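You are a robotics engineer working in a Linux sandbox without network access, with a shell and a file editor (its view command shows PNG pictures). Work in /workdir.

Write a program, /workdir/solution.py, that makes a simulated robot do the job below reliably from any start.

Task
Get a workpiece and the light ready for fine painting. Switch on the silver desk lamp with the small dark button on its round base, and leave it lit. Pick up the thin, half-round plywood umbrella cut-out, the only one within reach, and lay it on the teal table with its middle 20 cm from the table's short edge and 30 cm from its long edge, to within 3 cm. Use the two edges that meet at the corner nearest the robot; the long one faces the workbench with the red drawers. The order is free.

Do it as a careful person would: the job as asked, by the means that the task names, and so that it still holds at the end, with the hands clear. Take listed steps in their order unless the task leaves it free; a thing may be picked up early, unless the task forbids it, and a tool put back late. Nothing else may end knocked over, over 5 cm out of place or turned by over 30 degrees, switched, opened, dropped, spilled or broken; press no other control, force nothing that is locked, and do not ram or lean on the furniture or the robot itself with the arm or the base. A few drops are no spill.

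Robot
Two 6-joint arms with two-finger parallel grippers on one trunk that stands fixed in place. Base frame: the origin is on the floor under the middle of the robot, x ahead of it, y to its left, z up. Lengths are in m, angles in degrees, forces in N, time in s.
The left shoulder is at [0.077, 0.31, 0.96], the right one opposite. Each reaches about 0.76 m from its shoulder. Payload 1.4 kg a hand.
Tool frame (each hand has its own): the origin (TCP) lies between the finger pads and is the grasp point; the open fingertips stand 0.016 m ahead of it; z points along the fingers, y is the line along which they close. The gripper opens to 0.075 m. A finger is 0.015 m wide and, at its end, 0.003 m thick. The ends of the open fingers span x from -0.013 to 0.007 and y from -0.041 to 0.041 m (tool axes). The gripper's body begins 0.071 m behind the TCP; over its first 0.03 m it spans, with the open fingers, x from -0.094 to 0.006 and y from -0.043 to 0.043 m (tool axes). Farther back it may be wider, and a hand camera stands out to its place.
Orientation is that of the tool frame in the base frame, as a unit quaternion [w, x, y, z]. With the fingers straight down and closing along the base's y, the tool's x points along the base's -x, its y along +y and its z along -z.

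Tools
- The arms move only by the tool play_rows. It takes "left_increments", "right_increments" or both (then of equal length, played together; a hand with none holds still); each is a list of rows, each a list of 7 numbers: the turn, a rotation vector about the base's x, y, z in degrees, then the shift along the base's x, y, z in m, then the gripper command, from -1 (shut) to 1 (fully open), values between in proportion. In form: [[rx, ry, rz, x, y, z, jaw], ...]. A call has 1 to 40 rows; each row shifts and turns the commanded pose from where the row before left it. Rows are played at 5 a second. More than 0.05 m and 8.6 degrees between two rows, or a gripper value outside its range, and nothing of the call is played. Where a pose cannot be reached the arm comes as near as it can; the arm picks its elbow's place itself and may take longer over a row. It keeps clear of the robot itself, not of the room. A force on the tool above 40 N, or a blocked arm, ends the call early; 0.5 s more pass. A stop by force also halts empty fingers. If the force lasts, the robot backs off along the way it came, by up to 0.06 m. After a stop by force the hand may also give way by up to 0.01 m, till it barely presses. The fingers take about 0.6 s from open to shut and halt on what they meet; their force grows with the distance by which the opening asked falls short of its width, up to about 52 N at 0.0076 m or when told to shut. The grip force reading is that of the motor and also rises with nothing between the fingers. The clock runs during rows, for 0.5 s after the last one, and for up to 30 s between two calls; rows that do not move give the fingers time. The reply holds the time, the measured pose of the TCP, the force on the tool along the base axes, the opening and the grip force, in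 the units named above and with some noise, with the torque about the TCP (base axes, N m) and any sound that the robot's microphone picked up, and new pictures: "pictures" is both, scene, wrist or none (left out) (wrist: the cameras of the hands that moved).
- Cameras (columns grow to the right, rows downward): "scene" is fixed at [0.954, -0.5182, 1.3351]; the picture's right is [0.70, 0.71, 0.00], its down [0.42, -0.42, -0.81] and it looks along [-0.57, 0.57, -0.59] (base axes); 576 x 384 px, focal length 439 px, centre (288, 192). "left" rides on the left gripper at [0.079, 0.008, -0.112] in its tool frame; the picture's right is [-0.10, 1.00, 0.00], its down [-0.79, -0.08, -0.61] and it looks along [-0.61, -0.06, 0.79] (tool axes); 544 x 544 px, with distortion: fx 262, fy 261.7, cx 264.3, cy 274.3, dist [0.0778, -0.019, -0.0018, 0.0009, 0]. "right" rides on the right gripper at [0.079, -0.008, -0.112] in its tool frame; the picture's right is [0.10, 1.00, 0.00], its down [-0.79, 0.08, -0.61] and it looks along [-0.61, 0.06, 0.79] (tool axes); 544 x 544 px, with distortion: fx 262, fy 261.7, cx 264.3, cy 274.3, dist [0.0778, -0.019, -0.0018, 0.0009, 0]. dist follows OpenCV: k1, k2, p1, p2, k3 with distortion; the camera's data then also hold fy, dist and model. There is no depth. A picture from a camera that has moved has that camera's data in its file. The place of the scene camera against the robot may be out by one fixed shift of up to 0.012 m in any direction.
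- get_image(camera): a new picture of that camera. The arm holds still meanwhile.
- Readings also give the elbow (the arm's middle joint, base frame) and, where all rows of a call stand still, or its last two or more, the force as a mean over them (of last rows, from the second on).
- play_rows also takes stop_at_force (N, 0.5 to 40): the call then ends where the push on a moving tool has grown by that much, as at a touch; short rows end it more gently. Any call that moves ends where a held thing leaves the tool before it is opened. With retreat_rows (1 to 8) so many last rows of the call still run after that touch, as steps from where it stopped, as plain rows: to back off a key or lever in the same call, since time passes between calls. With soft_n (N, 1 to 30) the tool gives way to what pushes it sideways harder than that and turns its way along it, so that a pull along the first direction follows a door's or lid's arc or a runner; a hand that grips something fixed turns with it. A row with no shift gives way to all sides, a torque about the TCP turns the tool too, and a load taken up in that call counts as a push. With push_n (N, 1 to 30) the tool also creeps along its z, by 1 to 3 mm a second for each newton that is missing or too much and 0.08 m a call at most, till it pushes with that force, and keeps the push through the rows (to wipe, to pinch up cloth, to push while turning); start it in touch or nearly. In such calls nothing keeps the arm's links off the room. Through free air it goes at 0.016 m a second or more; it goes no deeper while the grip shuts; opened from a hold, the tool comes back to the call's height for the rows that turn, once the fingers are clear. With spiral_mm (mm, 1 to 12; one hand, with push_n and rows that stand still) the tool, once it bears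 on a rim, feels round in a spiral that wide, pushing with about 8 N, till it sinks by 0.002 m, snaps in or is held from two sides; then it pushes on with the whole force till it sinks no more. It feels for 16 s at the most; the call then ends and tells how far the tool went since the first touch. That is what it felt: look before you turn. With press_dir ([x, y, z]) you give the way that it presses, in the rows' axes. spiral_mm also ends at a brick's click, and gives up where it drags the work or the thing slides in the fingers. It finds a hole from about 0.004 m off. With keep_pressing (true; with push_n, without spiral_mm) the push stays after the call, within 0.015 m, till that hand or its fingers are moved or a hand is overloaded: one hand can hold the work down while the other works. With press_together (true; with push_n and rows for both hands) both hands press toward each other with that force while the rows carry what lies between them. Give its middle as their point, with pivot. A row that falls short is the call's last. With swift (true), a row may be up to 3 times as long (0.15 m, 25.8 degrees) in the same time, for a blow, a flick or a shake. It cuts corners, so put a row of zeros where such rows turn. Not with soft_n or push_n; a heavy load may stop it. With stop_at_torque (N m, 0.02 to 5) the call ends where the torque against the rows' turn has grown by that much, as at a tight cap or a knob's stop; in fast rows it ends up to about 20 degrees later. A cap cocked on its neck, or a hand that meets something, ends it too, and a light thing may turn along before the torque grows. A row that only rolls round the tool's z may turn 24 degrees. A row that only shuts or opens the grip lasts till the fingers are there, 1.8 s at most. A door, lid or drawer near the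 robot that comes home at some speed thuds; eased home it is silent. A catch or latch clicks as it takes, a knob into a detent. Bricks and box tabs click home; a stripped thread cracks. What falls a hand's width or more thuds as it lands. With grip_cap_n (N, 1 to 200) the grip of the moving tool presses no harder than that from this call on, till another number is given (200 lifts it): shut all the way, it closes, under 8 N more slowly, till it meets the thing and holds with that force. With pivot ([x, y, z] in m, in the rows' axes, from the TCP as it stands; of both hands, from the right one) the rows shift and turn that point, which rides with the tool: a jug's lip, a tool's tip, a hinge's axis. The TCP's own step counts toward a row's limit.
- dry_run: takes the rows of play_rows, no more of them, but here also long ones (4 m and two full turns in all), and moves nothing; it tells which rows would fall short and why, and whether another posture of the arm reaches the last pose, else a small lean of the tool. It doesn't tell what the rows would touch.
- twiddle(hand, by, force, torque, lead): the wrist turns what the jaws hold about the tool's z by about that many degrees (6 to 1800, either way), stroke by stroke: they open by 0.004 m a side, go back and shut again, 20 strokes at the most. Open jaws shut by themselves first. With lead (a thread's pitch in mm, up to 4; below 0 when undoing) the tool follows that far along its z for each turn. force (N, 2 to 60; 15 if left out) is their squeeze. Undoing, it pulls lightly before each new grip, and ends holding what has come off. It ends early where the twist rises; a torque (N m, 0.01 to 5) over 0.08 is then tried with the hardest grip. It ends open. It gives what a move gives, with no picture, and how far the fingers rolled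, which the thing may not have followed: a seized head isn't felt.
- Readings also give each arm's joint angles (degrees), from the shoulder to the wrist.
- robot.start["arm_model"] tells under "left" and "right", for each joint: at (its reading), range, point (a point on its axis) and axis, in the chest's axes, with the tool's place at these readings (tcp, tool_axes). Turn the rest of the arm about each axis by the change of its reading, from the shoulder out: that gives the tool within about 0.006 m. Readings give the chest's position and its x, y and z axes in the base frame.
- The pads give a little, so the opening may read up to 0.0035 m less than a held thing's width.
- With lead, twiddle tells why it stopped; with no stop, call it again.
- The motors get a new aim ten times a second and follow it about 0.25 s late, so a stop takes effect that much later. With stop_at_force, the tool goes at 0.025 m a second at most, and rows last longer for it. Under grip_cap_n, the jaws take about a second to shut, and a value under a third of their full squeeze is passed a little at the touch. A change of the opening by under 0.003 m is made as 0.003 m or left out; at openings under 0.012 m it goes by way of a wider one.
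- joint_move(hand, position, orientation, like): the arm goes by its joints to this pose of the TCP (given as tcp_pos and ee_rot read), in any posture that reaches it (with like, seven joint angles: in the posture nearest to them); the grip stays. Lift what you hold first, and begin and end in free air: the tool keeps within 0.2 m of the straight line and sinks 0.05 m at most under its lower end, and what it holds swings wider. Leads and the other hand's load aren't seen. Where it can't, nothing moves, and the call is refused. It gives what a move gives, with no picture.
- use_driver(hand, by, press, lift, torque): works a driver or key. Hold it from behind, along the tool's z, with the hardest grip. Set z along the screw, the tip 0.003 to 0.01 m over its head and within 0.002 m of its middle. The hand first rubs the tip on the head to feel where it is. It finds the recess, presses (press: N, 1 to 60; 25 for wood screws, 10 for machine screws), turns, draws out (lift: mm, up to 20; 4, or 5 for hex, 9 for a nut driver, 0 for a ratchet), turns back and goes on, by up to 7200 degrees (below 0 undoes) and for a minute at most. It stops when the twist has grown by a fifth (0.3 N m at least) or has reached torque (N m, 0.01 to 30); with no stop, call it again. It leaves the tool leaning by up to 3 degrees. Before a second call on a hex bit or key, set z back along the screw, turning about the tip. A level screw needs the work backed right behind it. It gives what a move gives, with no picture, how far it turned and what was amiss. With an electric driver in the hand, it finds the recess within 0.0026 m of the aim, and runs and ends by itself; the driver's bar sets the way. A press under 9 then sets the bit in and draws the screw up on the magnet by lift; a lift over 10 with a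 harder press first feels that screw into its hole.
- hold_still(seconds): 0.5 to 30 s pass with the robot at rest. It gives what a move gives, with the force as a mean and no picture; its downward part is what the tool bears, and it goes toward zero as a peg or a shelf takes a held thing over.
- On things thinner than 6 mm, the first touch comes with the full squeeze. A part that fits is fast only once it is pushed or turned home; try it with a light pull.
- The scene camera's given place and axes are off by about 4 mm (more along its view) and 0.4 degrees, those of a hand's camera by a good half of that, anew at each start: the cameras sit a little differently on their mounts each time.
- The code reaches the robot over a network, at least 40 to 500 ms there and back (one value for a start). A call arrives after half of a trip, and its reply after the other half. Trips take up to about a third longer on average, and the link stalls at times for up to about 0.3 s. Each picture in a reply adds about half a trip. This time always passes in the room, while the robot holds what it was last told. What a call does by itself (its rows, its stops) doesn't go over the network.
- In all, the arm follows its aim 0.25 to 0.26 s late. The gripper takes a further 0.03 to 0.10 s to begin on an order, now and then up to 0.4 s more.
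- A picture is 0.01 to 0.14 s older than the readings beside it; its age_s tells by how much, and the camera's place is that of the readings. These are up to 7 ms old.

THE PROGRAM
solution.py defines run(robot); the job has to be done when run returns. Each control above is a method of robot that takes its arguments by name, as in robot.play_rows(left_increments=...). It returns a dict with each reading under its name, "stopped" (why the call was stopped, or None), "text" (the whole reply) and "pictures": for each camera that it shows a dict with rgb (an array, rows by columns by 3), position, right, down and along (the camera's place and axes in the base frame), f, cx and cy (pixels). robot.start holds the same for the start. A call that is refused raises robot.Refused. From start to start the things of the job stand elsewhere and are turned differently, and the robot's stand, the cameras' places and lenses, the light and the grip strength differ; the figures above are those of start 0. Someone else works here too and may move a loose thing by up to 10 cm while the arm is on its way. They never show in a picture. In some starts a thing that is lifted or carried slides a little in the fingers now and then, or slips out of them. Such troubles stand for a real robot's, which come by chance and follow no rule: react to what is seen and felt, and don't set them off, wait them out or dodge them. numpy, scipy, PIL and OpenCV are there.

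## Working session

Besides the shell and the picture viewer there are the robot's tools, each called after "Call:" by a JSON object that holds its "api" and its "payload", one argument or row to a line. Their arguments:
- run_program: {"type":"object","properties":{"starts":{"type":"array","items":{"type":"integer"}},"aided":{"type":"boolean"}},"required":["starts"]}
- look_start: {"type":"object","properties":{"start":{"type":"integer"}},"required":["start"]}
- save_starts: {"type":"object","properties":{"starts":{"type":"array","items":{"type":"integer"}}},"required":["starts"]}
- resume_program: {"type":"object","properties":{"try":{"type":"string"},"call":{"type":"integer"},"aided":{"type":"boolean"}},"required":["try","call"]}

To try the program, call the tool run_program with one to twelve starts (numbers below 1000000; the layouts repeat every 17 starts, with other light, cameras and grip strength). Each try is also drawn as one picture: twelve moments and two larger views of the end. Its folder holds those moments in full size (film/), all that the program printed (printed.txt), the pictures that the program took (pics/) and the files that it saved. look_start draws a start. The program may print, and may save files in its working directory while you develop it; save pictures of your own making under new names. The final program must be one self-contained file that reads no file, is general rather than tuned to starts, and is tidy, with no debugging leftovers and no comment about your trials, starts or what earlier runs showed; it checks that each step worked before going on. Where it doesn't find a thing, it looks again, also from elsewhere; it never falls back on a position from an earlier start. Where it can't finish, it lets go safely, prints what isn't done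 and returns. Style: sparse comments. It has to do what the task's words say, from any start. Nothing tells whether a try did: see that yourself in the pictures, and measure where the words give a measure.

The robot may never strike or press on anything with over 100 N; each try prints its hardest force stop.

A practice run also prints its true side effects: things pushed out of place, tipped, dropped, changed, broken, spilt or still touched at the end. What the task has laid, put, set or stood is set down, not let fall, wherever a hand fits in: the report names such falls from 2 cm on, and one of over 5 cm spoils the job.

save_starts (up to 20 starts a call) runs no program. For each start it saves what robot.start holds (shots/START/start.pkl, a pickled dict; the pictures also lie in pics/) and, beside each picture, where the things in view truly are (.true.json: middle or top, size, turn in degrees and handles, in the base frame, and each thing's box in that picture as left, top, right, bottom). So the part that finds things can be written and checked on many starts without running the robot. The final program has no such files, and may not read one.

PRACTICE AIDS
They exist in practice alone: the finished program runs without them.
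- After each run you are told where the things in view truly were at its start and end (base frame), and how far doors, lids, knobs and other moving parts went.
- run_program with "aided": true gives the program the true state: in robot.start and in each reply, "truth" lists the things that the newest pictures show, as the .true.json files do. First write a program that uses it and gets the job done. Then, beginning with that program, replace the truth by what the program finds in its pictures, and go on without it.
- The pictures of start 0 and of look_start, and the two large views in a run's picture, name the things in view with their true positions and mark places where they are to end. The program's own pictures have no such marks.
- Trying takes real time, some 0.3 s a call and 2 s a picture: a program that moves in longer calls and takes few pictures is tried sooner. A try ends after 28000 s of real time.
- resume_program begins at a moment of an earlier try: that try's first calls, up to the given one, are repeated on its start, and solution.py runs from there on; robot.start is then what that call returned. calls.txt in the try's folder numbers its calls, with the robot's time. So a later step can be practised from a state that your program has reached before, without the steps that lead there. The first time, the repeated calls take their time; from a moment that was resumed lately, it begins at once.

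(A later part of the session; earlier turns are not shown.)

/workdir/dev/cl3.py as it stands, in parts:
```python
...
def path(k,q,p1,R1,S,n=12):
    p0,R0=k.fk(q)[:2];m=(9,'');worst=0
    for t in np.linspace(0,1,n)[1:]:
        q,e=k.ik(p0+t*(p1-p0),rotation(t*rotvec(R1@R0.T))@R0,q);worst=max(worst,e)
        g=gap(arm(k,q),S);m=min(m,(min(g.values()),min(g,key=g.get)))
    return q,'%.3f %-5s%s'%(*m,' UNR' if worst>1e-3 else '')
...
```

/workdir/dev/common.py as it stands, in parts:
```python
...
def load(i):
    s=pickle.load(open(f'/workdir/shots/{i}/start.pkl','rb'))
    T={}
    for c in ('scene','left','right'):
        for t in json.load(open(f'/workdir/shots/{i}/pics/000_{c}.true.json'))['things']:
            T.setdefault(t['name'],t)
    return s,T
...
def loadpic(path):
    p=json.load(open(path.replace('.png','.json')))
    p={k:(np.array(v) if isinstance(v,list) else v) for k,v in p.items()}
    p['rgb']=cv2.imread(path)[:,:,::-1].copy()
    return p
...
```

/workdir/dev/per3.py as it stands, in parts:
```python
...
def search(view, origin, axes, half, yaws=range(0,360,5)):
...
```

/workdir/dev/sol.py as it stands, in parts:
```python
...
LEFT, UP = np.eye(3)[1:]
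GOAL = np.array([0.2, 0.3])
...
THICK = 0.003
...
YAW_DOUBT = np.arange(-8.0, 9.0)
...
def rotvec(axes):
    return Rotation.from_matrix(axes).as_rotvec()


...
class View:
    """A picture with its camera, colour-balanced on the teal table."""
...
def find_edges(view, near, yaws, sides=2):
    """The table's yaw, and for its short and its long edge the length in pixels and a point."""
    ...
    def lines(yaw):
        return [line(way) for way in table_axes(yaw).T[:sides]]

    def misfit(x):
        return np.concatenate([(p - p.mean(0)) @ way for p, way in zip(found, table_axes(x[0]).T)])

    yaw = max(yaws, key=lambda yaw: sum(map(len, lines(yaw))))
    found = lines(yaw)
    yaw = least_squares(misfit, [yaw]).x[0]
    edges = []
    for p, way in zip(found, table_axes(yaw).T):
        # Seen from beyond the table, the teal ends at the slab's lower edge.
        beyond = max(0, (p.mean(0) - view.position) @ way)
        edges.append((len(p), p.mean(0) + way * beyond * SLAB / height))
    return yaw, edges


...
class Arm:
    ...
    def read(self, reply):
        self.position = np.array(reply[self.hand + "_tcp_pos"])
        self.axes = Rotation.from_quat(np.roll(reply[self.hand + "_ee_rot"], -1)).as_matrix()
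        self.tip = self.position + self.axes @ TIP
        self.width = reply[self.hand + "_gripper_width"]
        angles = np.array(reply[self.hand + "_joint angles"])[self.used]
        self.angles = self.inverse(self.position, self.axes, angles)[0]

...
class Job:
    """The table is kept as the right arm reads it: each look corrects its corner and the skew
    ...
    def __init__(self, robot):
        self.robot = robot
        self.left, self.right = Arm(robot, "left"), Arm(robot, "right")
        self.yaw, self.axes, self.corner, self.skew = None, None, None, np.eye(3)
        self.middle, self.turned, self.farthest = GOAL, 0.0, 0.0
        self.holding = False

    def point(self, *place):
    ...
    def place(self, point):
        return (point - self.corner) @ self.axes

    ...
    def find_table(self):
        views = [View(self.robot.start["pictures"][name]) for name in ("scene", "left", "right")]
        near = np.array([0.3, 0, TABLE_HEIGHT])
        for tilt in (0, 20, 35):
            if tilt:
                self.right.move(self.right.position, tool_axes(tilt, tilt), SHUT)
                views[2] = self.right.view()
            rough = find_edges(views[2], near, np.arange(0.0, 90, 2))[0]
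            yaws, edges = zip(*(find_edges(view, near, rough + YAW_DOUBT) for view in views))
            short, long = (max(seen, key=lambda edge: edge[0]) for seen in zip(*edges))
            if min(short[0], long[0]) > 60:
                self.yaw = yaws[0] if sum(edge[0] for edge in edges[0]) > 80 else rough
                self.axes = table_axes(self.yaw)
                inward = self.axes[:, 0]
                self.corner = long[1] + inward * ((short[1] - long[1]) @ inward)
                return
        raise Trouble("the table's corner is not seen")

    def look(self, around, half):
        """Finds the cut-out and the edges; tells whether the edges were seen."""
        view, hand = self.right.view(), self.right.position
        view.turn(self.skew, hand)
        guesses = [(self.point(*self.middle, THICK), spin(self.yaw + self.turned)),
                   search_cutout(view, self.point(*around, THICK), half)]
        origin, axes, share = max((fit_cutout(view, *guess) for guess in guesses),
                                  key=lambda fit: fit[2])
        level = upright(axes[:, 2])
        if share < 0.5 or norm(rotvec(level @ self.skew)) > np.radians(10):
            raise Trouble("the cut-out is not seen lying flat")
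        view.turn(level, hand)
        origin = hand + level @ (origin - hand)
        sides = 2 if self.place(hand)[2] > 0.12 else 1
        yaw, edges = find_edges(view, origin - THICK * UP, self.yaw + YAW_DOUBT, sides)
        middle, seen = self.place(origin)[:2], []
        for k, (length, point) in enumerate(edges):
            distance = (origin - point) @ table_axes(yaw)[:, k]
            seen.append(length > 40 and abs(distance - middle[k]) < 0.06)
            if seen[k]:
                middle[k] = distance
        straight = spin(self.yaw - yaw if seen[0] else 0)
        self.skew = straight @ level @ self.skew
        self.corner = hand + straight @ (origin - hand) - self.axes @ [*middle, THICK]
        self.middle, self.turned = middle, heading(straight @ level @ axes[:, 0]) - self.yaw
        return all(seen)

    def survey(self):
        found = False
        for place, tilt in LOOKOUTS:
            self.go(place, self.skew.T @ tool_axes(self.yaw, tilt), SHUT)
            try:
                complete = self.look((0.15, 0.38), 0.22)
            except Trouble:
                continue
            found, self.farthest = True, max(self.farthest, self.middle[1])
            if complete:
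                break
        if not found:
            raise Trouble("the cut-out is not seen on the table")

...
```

View /workdir/runs/028_start210/film.png

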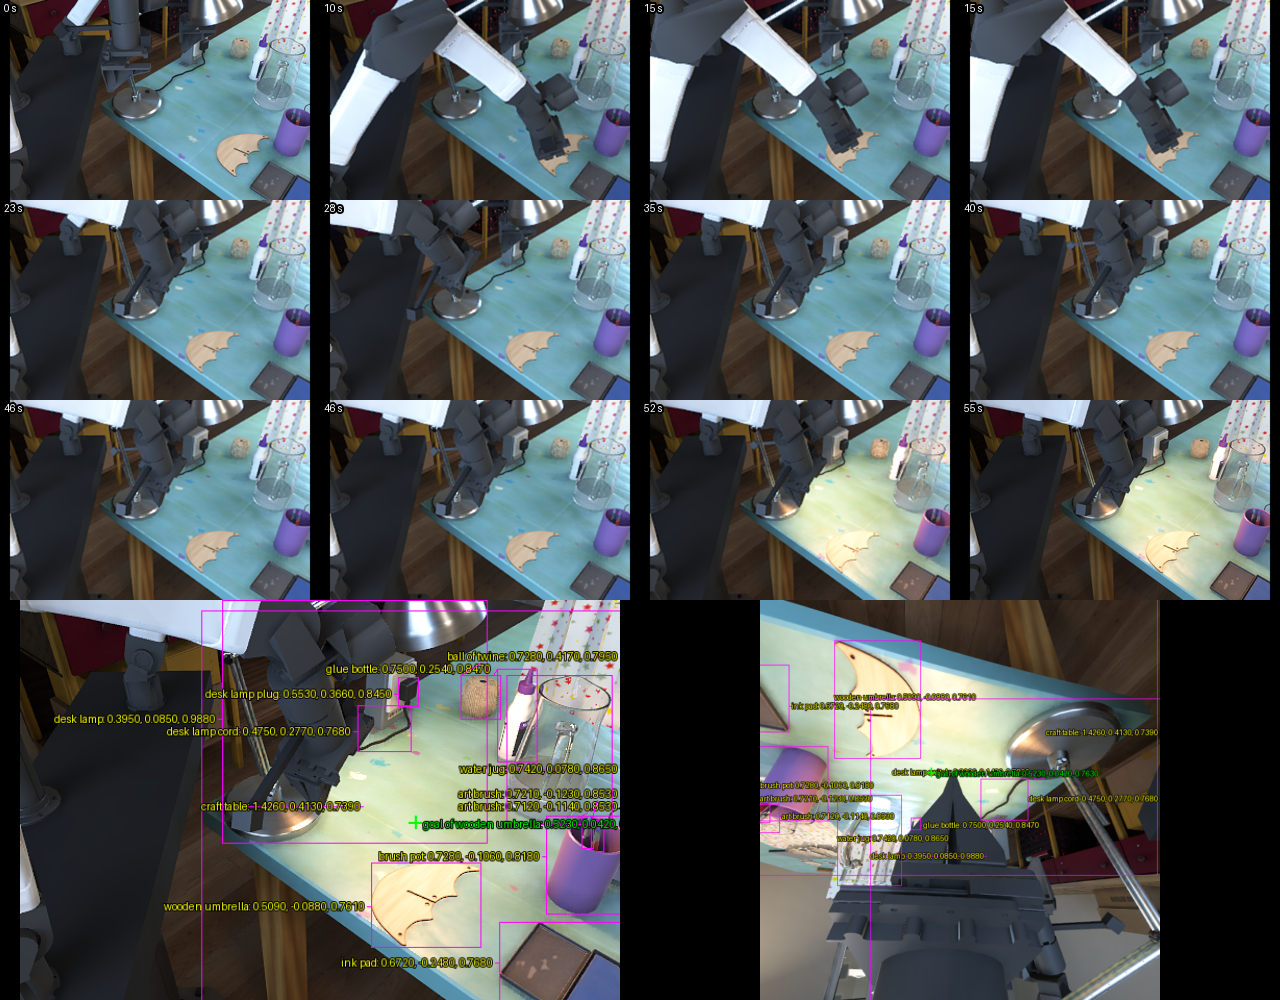

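```bash
cd /workdir; cat dev/mont.py; python3 dev/mont.py 028_start210 right 5,7,10 1 0,0,544,544 3 2>&1 | tail -3; cat dev/common.py | head -60
```

```text
import sys,cv2,numpy as np,glob
run=glob.glob(f'/workdir/runs/{int(sys.argv[1]):03d}_*')[0];cam=sys.argv[2]
ks=sys.argv[3].split(',');k=float(sys.argv[4]) if len(sys.argv)>4 else 1
box=[int(x) for x in sys.argv[5].split(',')] if len(sys.argv)>5 else None
cols=int(sys.argv[6]) if len(sys.argv)>6 else 2
ims=[]
for n in ks:
    im=cv2.imread(f'{run}/pics/{int(n):03d}_{cam}.png')
    if box: im=im[box[1]:box[3],box[0]:box[2]]
    im=cv2.resize(im,None,fx=k,fy=k,interpolation=cv2.INTER_CUBIC)
    cv2.putText(im,n,(5,22),0,0.8,(0,255,255),2);ims.append(im)
while len(ims)%cols: ims.append(ims[0]*0)
cv2.imwrite('/workdir/out/a.png',np.vstack([np.hstack(ims[i:i+cols]) for i in range(0,len(ims),cols)]))
    run=glob.glob(f'/workdir/runs/{int(sys.argv[1]):03d}_*')[0];cam=sys.argv[2]
                                   ~~~^^^^^^^^^^^^^
ValueError: invalid literal for int() with base 10: '028_start210'
import pickle, json, numpy as np, cv2, glob, sys
np.set_printoptions(precision=4, suppress=True, linewidth=200)
def load(i):
    s=pickle.load(open(f'/workdir/shots/{i}/start.pkl','rb'))
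    T={}
    for c in ('scene','left','right'):
        for t in json.load(open(f'/workdir/shots/{i}/pics/000_{c}.true.json'))['things']:
            T.setdefault(t['name'],t)
    return s,T
def proj(p,P):
    P=np.asarray(P,float)
    d=P-np.asarray(p['position'])
    x=d@np.asarray(p['right']);y=d@np.asarray(p['down']);z=d@np.asarray(p['along'])
    z=np.maximum(z,1e-3)
    x=x/z;y=y/z
    if 'dist' in p:
        k1,k2,p1,p2,k3=p['dist'];r2=np.minimum(x*x+y*y,3.0)
        g=1+k1*r2+k2*r2*r2+k3*r2**3
        x,y=x*g+2*p1*x*y+p2*(r2+2*x*x),y*g+p1*(r2+2*y*y)+2*p2*x*y
    return np.stack([p['f']*x+p['cx'],p.get('fy',p['f'])*y+p['cy']],-1)
def ray(p,uv):
    uv=np.asarray(uv,float).reshape(-1,1,2)
    K=np.array([[p['f'],0,p['cx']],[0,p.get('fy',p['f']),p['cy']],[0,0,1]])
    n=cv2.undistortPoints(uv,K,np.asarray(p.get('dist',np.zeros(5)),float)).reshape(-1,2)
    d=n[:,:1]*np.asarray(p['right'])+n[:,1:]*np.asarray(p['down'])+np.asarray(p['along'])
    return d/np.linalg.norm(d,axis=1,keepdims=True)
def hit(p,uv,z):
    d=ray(p,uv);o=np.asarray(p['position'])
    return o+d*((z-o[2])/d[:,2:])
U=np.array([1,1,0])/2**.5; W=np.array([1,-1,0])/2**.5
def corner(T):
    c=np.array(T['craft table']['centre']); c[2]=0.76
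    return c-1.1*U-0.674*W
def rect(p,o,ex,ey,xr,yr,res):
    xs=np.arange(xr[0],xr[1],res);ys=np.arange(yr[0],yr[1],res)
    X,Y=np.meshgrid(xs,ys)
    uv=proj(p,o+X[...,None]*ex+Y[...,None]*ey).astype(np.float32)
    return cv2.remap(p['rgb'],uv[...,0],uv[...,1],cv2.INTER_CUBIC)
def loadpic(path):
    p=json.load(open(path.replace('.png','.json')))
    p={k:(np.array(v) if isinstance(v,list) else v) for k,v in p.items()}
    p['rgb']=cv2.imread(path)[:,:,::-1].copy()
    return p
import os
ALL=sorted(int(d) for d in os.listdir('/workdir/shots') if d.isdigit())
```

```bash
cd /workdir; sed -i "s|^run=glob.glob(.*)\[0\];cam|r,_,st=sys.argv[1].partition(':');run=glob.glob(f'/workdir/runs/{int(r):03d}_start{st or \"*\"}')[0];cam|" dev/mont.py; head -3 dev/mont.py; python3 dev/mont.py 28:210 right 5,7,10 1 0,0,544,544 3
```

```text
import sys,cv2,numpy as np,glob
r,_,st=sys.argv[1].partition(':');run=glob.glob(f'/workdir/runs/{int(r):03d}_start{st or "*"}')[0];cam=sys.argv[2]
ks=sys.argv[3].split(',');k=float(sys.argv[4]) if len(sys.argv)>4 else 1
```

View /workdir/out/a.png

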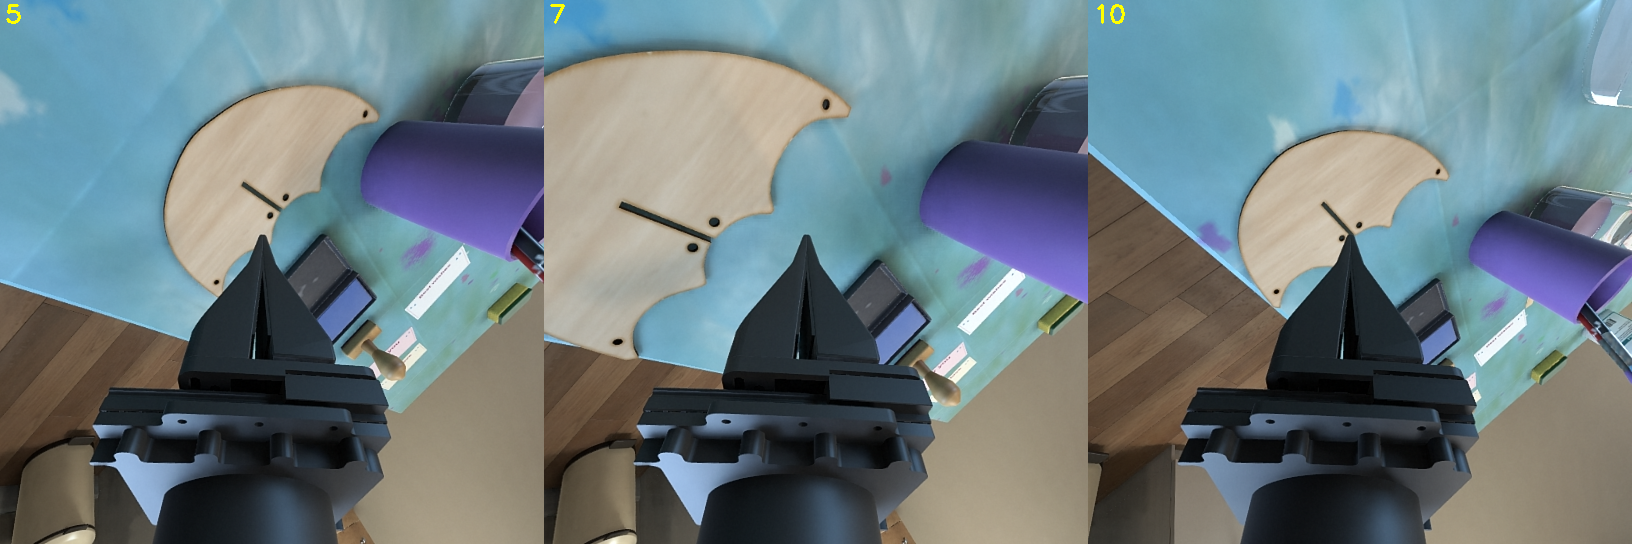

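```bash
cd /workdir; head -12 runs/028_start210/calls.txt | cut -c1-200; cat runs/028_start210/pics/007_right.json | cut -c1-600; python3 - <<'E'
import glob,re,numpy as np
rows=[]
for d in sorted(glob.glob('/workdir/runs/02[3-8]_*')):
    z=None
    for l in open(d+'/log.txt'):
        m=re.search(r'r at \[(\S+) (\S+) (\S+)\]',l)
        if m: z=int(m.group(3))
        m=re.search(r'LOOK (\d+).*edges (\[.*?\]) (\w+) mid \[(\S+) (\S+)\] y(\S+) TRUE \[(\S+) (\S+) \S+\] y(\S+)',l)
        if m:
            g=m.groups();dy=(float(g[5])-float(g[8])+180)%360-180
            rows.append((d[14:],g[0],z,g[1],g[2],int(g[3])-int(g[6]),int(g[4])-int(g[7]),round(dy,1)))
print(len(rows))
for r in rows:
    if abs(r[-1])>1.6 or abs(r[5])>5 or abs(r[6])>14: print(r)
E
```

```text
1 3.5 s play_rows
2 3.6 s get_image
3 9.8 s play_rows
4 10.0 s get_image
5 12.2 s play_rows
6 12.3 s get_image
7 14.9 s play_rows
8 15.0 s get_image
9 17.1 s play_rows
10 22.8 s play_rows
11 22.9 s get_image
12 25.3 s play_rows
{"position": [0.5012, -0.0414, 0.895], "right": [0.8721, 0.1106, 0.4768], "down": [-0.1891, -0.8223, 0.5368], "along": [0.4514, -0.5583, -0.6961], "f": 262.0, "cx": 264.3, "cy": 274.3, "fy": 261.7, "dist": [0.0778, -0.019, -0.0018, 0.0009, 0], "model": "radial", "age_s": 0.026}
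246
('023_start0', '13', 42, '[214, 44]', 'False', -3, 2, -3.1)
('024_start139', '6', 44, '[233, 77]', 'False', -4, -3, -3.2)
('024_start5', '6', 41, '[235, 60]', 'False', -3, -11, -2.5)
('025_start13', '6', 41, '[221]', 'True', -6, 1, -1.5)
('025_start14', '4', 80, '[359]', 'True', -1, -4, -2.4)
('025_start14', '6', 44, '[205]', 'True', -6, -7, -4.0)
('025_start146', '6', 42, '[366]', 'True', -2, 8, -1.7)
('025_start15', '6', 44, '[213]', 'True', -3, 2, -2.6)
('025_start3', '6', 42, '[227]', 'True', -5, 5, -4.2)
('025_start4', '6', 43, '[258]', 'True', -3, -9, -2.2)
('025_start9', '11', 74, '[187]', 'True', -2, 0, -1.7)
('025_start9', '13', 45, '[161]', 'True', -2, -1, -4.0)
('025_start9', '25', 40, '[193]', 'True', -3, -1, -2.0)
('026_start201', '8', 74, '[210]', 'True', -3, 0, -1.8)
('027_start206', '6', 43, '[244]', 'True', -2, -4, -3.0)
('027_start206', '10', 42, '[195]', 'True', -3, -6, -1.8)
('027_start207', '36', 61, '[119]', 'True', -4, 1, -5.5)
('027_start208', '4', 69, '[278]', 'True', -3, 1, -1.7)
('027_start208', '6', 44, '[253]', 'True', -4, 0, -3.3)
('028_start209', '16', 53, '[226]', 'True', -4, -6, -2.0)
('028_start210', '6', 43, '[135]', 'True', 5, -7, -8.2)
('028_start212', '6', 41, '[311]', 'True', -2, 5, -1.7)
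('028_start212', '8', 74, '[206]', 'True', -2, -1, -1.8)
('028_start212', '10', 42, '[204]', 'True', -6, 1, -3.9)
```

```bash
cd /workdir/dev; cat > replay.py <<'E'
import sys,glob,re,importlib,numpy as np
from multiprocessing import Pool
from common import *
sol=importlib.import_module(sys.argv[1] if len(sys.argv)>1 else 'sol')
CAM=np.array([[0.10,1.0,0.0],[-0.79,0.08,-0.61],[-0.61,0.06,0.79]]).T
class R:
    def view(s): return sol.View(s.pic)
def one(d):
    out=[]
    calls=[int(l.split()[0]) for l in open(d+'/calls.txt') if 'get_image' in l]
    pics=sorted(glob.glob(d+'/pics/*.png'));pics=[p for p in pics if '/000_' not in p]
    if len(pics)!=len(calls): return []
    pics=dict(zip(calls,pics))
    class Rob: start={'pictures':{c:loadpic(f'{d}/pics/000_{c}.png') for c in ('scene','left','right')}}
    A=sol.Arm;sol.Arm=lambda *a:R();j=sol.Job(Rob);sol.Arm=A
    j.find_table()
    fe=sol.find_edges;info={}
    def f(*a,**k):
        r=fe(*a,**k);info['e']=[round(e[0],3) for e in r[1]];return r
    sol.find_edges=f
    for l in open(d+'/log.txt'):
        if l.startswith('SURVEY') and hasattr(j,'recall'): j.recall()
        m=re.search(r'LOOK (\d+).*mid \[(\S+) (\S+)\] y(\S+) TRUE \[(\S+) (\S+) \S+\] y(\S+)',l)
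        if not m: continue
        g=m.groups();p=loadpic(pics[int(g[0])]);j.right.pic=p
        T=np.c_[p['right'],p['down'],p['along']]@np.linalg.inv(CAM)
        j.right.position=p['position']-T@[0.079,-0.008,-0.112]
        true=np.array([int(g[4]),int(g[5])])/1000;z=j.place(j.right.position)[2]
        if z<0.12: j.middle=true+[0.004,-0.004]
        s0=np.degrees(sol.rotvec(j.skew))
        try: r=j.look(*(((0.15,0.38),0.22) if z>0.12 else (j.middle,0.12)))
        except sol.Trouble as t: out.append((d[14:],g[0],round(z*1000),None));continue
        s=np.degrees(sol.rotvec(j.skew))
        out.append((d[14:],g[0],round(z*1000),r,info['e'],*np.round((j.middle-true)*1000).astype(int).tolist(),round((j.turned-float(g[6])+180)%360-180,1),round(s[2]-s0[2],1),round(s[2],1),getattr(sol,'DBG',None)))
    sol.find_edges=fe
    return out
if __name__=='__main__':
    rows=sum(Pool(8).map(one,sorted(glob.glob('/workdir/runs/02[5-9]_*')+glob.glob('/workdir/runs/03*_*'))),[])
    pickle.dump(rows,open('/tmp/rows.pkl','wb'))
    print('refused',[r for r in rows if r[3] is None])
    ok=[r for r in rows if r[3] is not None]
    for name,sel in (('high',lambda z:z>120),('mid',lambda z:50<z<=120),('low',lambda z:z<=50)):
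        a=np.array([r[5:8] for r in ok if sel(r[2])])
        print(name,len(a),'mean',a.mean(0).round(1),'sd',a.std(0).round(1),'min',a.min(0),'max',a.max(0),'unseen',sum(not r[3] for r in ok if sel(r[2])))
E
sed 's/    yaw = least_squares(misfit, \[yaw\]).x\[0\]/&\n    global DBG; DBG=[round(float(np.ptp(np.percentile(p@w,[10,90]))),3) for p,w in zip(found,table_axes(yaw).T[1::-1])]/' sol.py > sol_d.py; nproc; time python3 replay.py sol_d; python3 - <<'E'
import pickle
rows=[r for r in pickle.load(open('/tmp/rows.pkl','rb')) if r[3] is not None and r[2]<120]
rows.sort(key=lambda r:r[-1][0])
for r in rows[:45:1]+rows[45::5]: print(*r)
E
```

```text
2
refused [('025_start14', '4', 80, None)]
high 58 mean [-1.6  0.6 -0.3] sd [0.6 2.4 0.4] min [-3.  -4.  -1.3] max [0.  4.  0.5] unseen 0
mid 99 mean [-2.4  1.  -0.9] sd [1.  5.6 0.7] min [ -7.  -12.   -5.5] max [-1.  12.   0.6] unseen 0
low 39 mean [-2.8  1.2 -1.5] sd [1.7 6.2 1.6] min [ -6.  -13.   -8.2] max [ 5.  13.   1.2] unseen 0
025_start9 35 53 True [228] -3 1 -1.0 1.1 -0.6 [0.079]
026_start201 10 43 True [201] -4 3 0.4 2.1 0.6 [0.098]
028_start212 36 44 True [180] -4 -2 -1.2 -1.4 -0.0 [0.109]
025_start6 4 75 True [195] -2 -2 -1.3 -0.8 -3.6 [0.11]
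026_start202 4 69 True [208] -2 4 -1.1 -0.7 1.7 [0.113]
025_start9 13 45 True [160] -2 -1 -3.7 -2.0 -4.6 [0.114]
028_start209 6 42 True [220] -1 -13 -0.3 0.4 -4.0 [0.115]
028_start212 8 74 True [206] -2 -1 -1.8 -0.9 -1.3 [0.124]
028_start212 34 75 True [188] -1 -3 0.3 0.6 1.4 [0.126]
025_start15 4 74 True [222] -2 1 -1.5 -1.6 1.6 [0.127]
025_start9 11 74 True [187] -2 0 -1.7 -1.0 -2.5 [0.133]
025_start4 26 52 True [223] -3 -6 -0.9 0.8 -1.2 [0.14]
026_start200 16 54 True [224] -4 4 -0.7 0.7 0.2 [0.14]
028_start209 40 52 True [234] -3 -5 -1.5 0.9 -3.1 [0.141]
026_start16 16 50 True [229] -3 5 -0.6 0.2 -0.2 [0.142]
028_start212 45 51 True [247] -3 5 -0.4 -0.0 0.4 [0.142]
025_start3 16 53 True [244] -4 3 -0.8 -0.3 0.2 [0.143]
025_start16 16 51 True [236] -2 5 -0.1 0.0 -0.2 [0.144]
027_start208 25 54 True [235] -3 3 -0.3 1.1 -1.3 [0.145]
025_start13 16 53 True [229] -4 3 -0.9 0.8 -0.6 [0.146]
025_start14 27 51 True [238] -4 6 -0.7 0.6 -0.1 [0.146]
028_start212 19 52 True [250] -3 4 -1.0 -0.2 0.2 [0.146]
026_start201 20 53 True [248] -3 7 -0.5 0.5 -0.1 [0.147]
028_start209 16 52 True [226] -4 -6 -2.0 0.6 -3.6 [0.147]
025_start11 15 53 True [247] -3 4 -0.4 -0.3 2.5 [0.149]
026_start11 15 53 True [240] -3 5 -0.0 -0.4 2.4 [0.149]
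027_start206 28 54 True [235] -4 -5 -0.9 -0.3 0.7 [0.149]
025_start15 15 53 True [242] -3 -2 -0.1 0.2 2.7 [0.15]
025_start8 16 52 True [250] -3 11 -0.7 0.1 0.4 [0.151]
026_start202 16 52 True [232] -3 -1 -0.7 -0.9 1.0 [0.151]
028_start211 39 52 True [245] -3 2 -0.1 0.4 0.9 [0.151]
025_start6 15 53 True [245] -3 4 -1.2 0.4 -2.8 [0.152]
027_start207 16 53 True [241] -3 5 -0.9 -0.2 0.0 [0.154]
028_start211 15 53 True [244] -3 2 -0.8 0.0 0.3 [0.154]
025_start12 16 54 True [251] -4 12 -0.2 -0.0 0.9 [0.155]
026_start205 15 53 True [244] -4 4 -1.2 -0.6 1.7 [0.155]
028_start210 6 42 True [132] 5 -7 -8.2 -8.9 -10.1 [0.156]
027_start207 36 61 True [120] -4 1 -5.5 -5.6 -4.8 [0.157]
025_start9 23 80 True [181] -1 -3 -1.0 0.3 -2.2 [0.159]
026_start203 15 53 True [245] -3 8 -1.3 -0.6 -0.6 [0.159]
026_start204 15 57 True [237] -4 0 -0.1 0.7 2.1 [0.159]
025_start14 6 51 True [204] -7 -4 -4.1 -4.4 -4.5 [0.16]
025_start146 16 50 True [274] -4 1 -0.8 -0.2 2.4 [0.17]
025_start6 6 43 True [227] -2 -4 -0.2 1.0 -2.6 [0.175]
027_start206 8 75 True [212] -1 -7 -0.7 1.9 0.4 [0.187]
026_start202 6 43 True [228] -3 3 0.6 2.0 3.6 [0.189]
028_start210 4 71 True [209] -1 -7 0.6 0.9 -1.1 [0.248]
025_start13 6 41 True [221] -6 1 -1.4 0.4 -1.8 [0.304]
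028_start212 6 41 True [311] -2 5 -1.7 -0.9 -0.4 [0.417]
026_start201 6 42 True [313] -2 3 -1.1 -0.3 -1.1 [0.437]
027_start208 15 40 True [272] -3 0 -0.5 -0.2 -2.6 [0.465]
026_start204 6 43 True [276] -3 -3 -1.3 -0.3 1.0 [0.477]
028_start209 31 44 True [197] -2 -11 -0.9 -0.4 -4.4 [0.502]
025_start4 4 77 True [299] -3 -10 -1.2 -1.2 -2.3 [0.517]
026_start11 13 75 True [321] -1 7 -0.5 0.3 2.8 [0.523]
025_start11 13 75 True [328] -1 6 -0.9 0.4 2.8 [0.527]
026_start200 14 75 True [335] -2 1 -0.7 -2.0 -0.6 [0.528]
025_start4 24 75 True [329] -3 -12 -0.8 0.1 -2.0 [0.531]
028_start212 43 76 True [286] -1 2 -0.3 0.4 0.4 [0.535]
027_start206 26 75 True [276] -2 -6 -0.3 0.2 1.1 [0.541]
026_start205 6 44 True [226] -3 6 -1.0 -0.0 2.2 [0.543]
028_start212 4 70 True [277] -3 5 -0.8 -0.7 0.5 [0.558]
025_start16 4 77 True [263] -2 7 -0.8 -0.8 -0.0 [0.568]
026_start16 14 76 True [229] -2 3 -0.8 -0.0 -0.4 [0.576]
real	0m48.043s
user	1m32.828s
sys	0m1.491s
```

```bash
cd /workdir/dev; python3 - <<'E'
p='sol.py';s=open(p).read()
def rep(a,b):
    global s
    assert s.count(a)==1,a
    s=s.replace(a,b)
rep("    yaw = least_squares(misfit, [yaw]).x[0]\n","    yaw = np.clip(least_squares(misfit, [yaw]).x[0], min(yaws), max(yaws))\n")
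rep("""        if share < 0.5 or norm(rotvec(level @ self.skew)) > np.radians(10):
""","""        if share < 0.5 or (level @ self.skew)[2, 2] < np.cos(np.radians(10)):
""")
rep("""        sides = 2 if self.place(hand)[2] > 0.12 else 1
        yaw, edges = find_edges(view, origin - THICK * UP, self.yaw + YAW_DOUBT, sides)
""","""        # From low down only the short edge shows, and it tells little of the yaw.
        sides, doubt = (2, YAW_DOUBT) if self.place(hand)[2] > 0.12 else (1, SCALE * YAW_DOUBT)
        yaw, edges = find_edges(view, origin - THICK * UP, self.yaw + doubt, sides)
""")
for k in ('0.0','0.1','0.2'):
    open('sol_%s.py'%k[-1],'w').write(s.replace('SCALE',k))
open('sol_t.py','w').write(s)
E
for k in 0 1 2; do echo == $k; python3 replay.py sol_$k; done
```

```text
== 0
refused [('025_start14', '4', 80, None)]
high 58 mean [-1.6  0.5 -0.3] sd [0.6 2.4 0.4] min [-3.  -4.  -1.3] max [0.  4.  0.5] unseen 0
mid 99 mean [-2.2  0.9 -0. ] sd [1.2 5.4 0.5] min [ -6. -11.  -2.] max [ 0. 12.  1.] unseen 0
low 39 mean [-2.4  1.4 -0.1] sd [1.1 6.2 0.3] min [ -5.  -12.   -0.8] max [ 0.  13.   0.5] unseen 0
== 1
refused [('025_start14', '4', 80, None)]
high 58 mean [-1.6  0.5 -0.3] sd [0.6 2.4 0.4] min [-3.  -4.  -1.3] max [0.  4.  0.4] unseen 0
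mid 99 mean [-2.4  1.  -0.7] sd [1.2 5.6 0.5] min [ -7.  -12.   -2.4] max [ 0.  12.   0.9] unseen 0
low 39 mean [-3.   1.3 -1. ] sd [1.  6.2 0.7] min [ -6.  -13.   -2.6] max [-1. 13.  1.] unseen 0
== 2
refused [('025_start14', '4', 80, None)]
high 58 mean [-1.6  0.6 -0.3] sd [0.6 2.4 0.4] min [-3.  -4.  -1.3] max [0.  4.  0.4] unseen 0
mid 99 mean [-2.5  0.9 -0.9] sd [1.  5.6 0.5] min [ -6.  -12.   -2.4] max [-1.  12.   0.8] unseen 0
low 39 mean [-3.1  1.2 -1.3] sd [1.  6.2 0.9] min [ -6.  -13.   -3.5] max [-1. 13.  0.] unseen 0
```

```bash
cd /workdir/dev; python3 - <<'E'
s=open('sol_t.py').read()
def rep(a,b):
    global s
    assert s.count(a)==1,a
    s=s.replace(a,b)
rep("""        # From low down only the short edge shows, and it tells little of the yaw.
        sides, doubt = (2, YAW_DOUBT) if self.place(hand)[2] > 0.12 else (1, SCALE * YAW_DOUBT)
""","""        # From low down only the short edge shows, and too little of it to tell the yaw.
        sides, doubt = (2, YAW_DOUBT) if self.place(hand)[2] > 0.12 else (1, np.zeros(1))
""")
rep("""        self.middle, self.turned, self.farthest = GOAL, 0.0, 0.0
        self.holding = False
""","""        self.middle, self.turned, self.farthest = GOAL, 0.0, 0.0
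        self.surveyed, self.holding = None, False
""")
rep("""                self.corner = long[1] + inward * ((short[1] - long[1]) @ inward)
""","""                self.corner = long[1] + inward * ((short[1] - long[1]) @ inward)
                self.surveyed = self.corner, self.skew
""")
rep("""    def survey(self):
        found = False
""","""    def survey(self):
        self.corner, self.skew = self.surveyed
        found = False
""")
rep("""            if complete:
                break
""","""            if complete:
                self.surveyed = self.corner, self.skew
                break
""")
open('sol.py','w').write(s)
E
rm sol_0.py sol_1.py sol_2.py sol_t.py sol_d.py
cat > ../solution.py <<'E'
import sys
sys.path.insert(0,'/workdir/dev')
import dbg
dbg.PICS=False
run=dbg.run
E
cp ../solution.py wrapper.py
```

```text
(no output)
```

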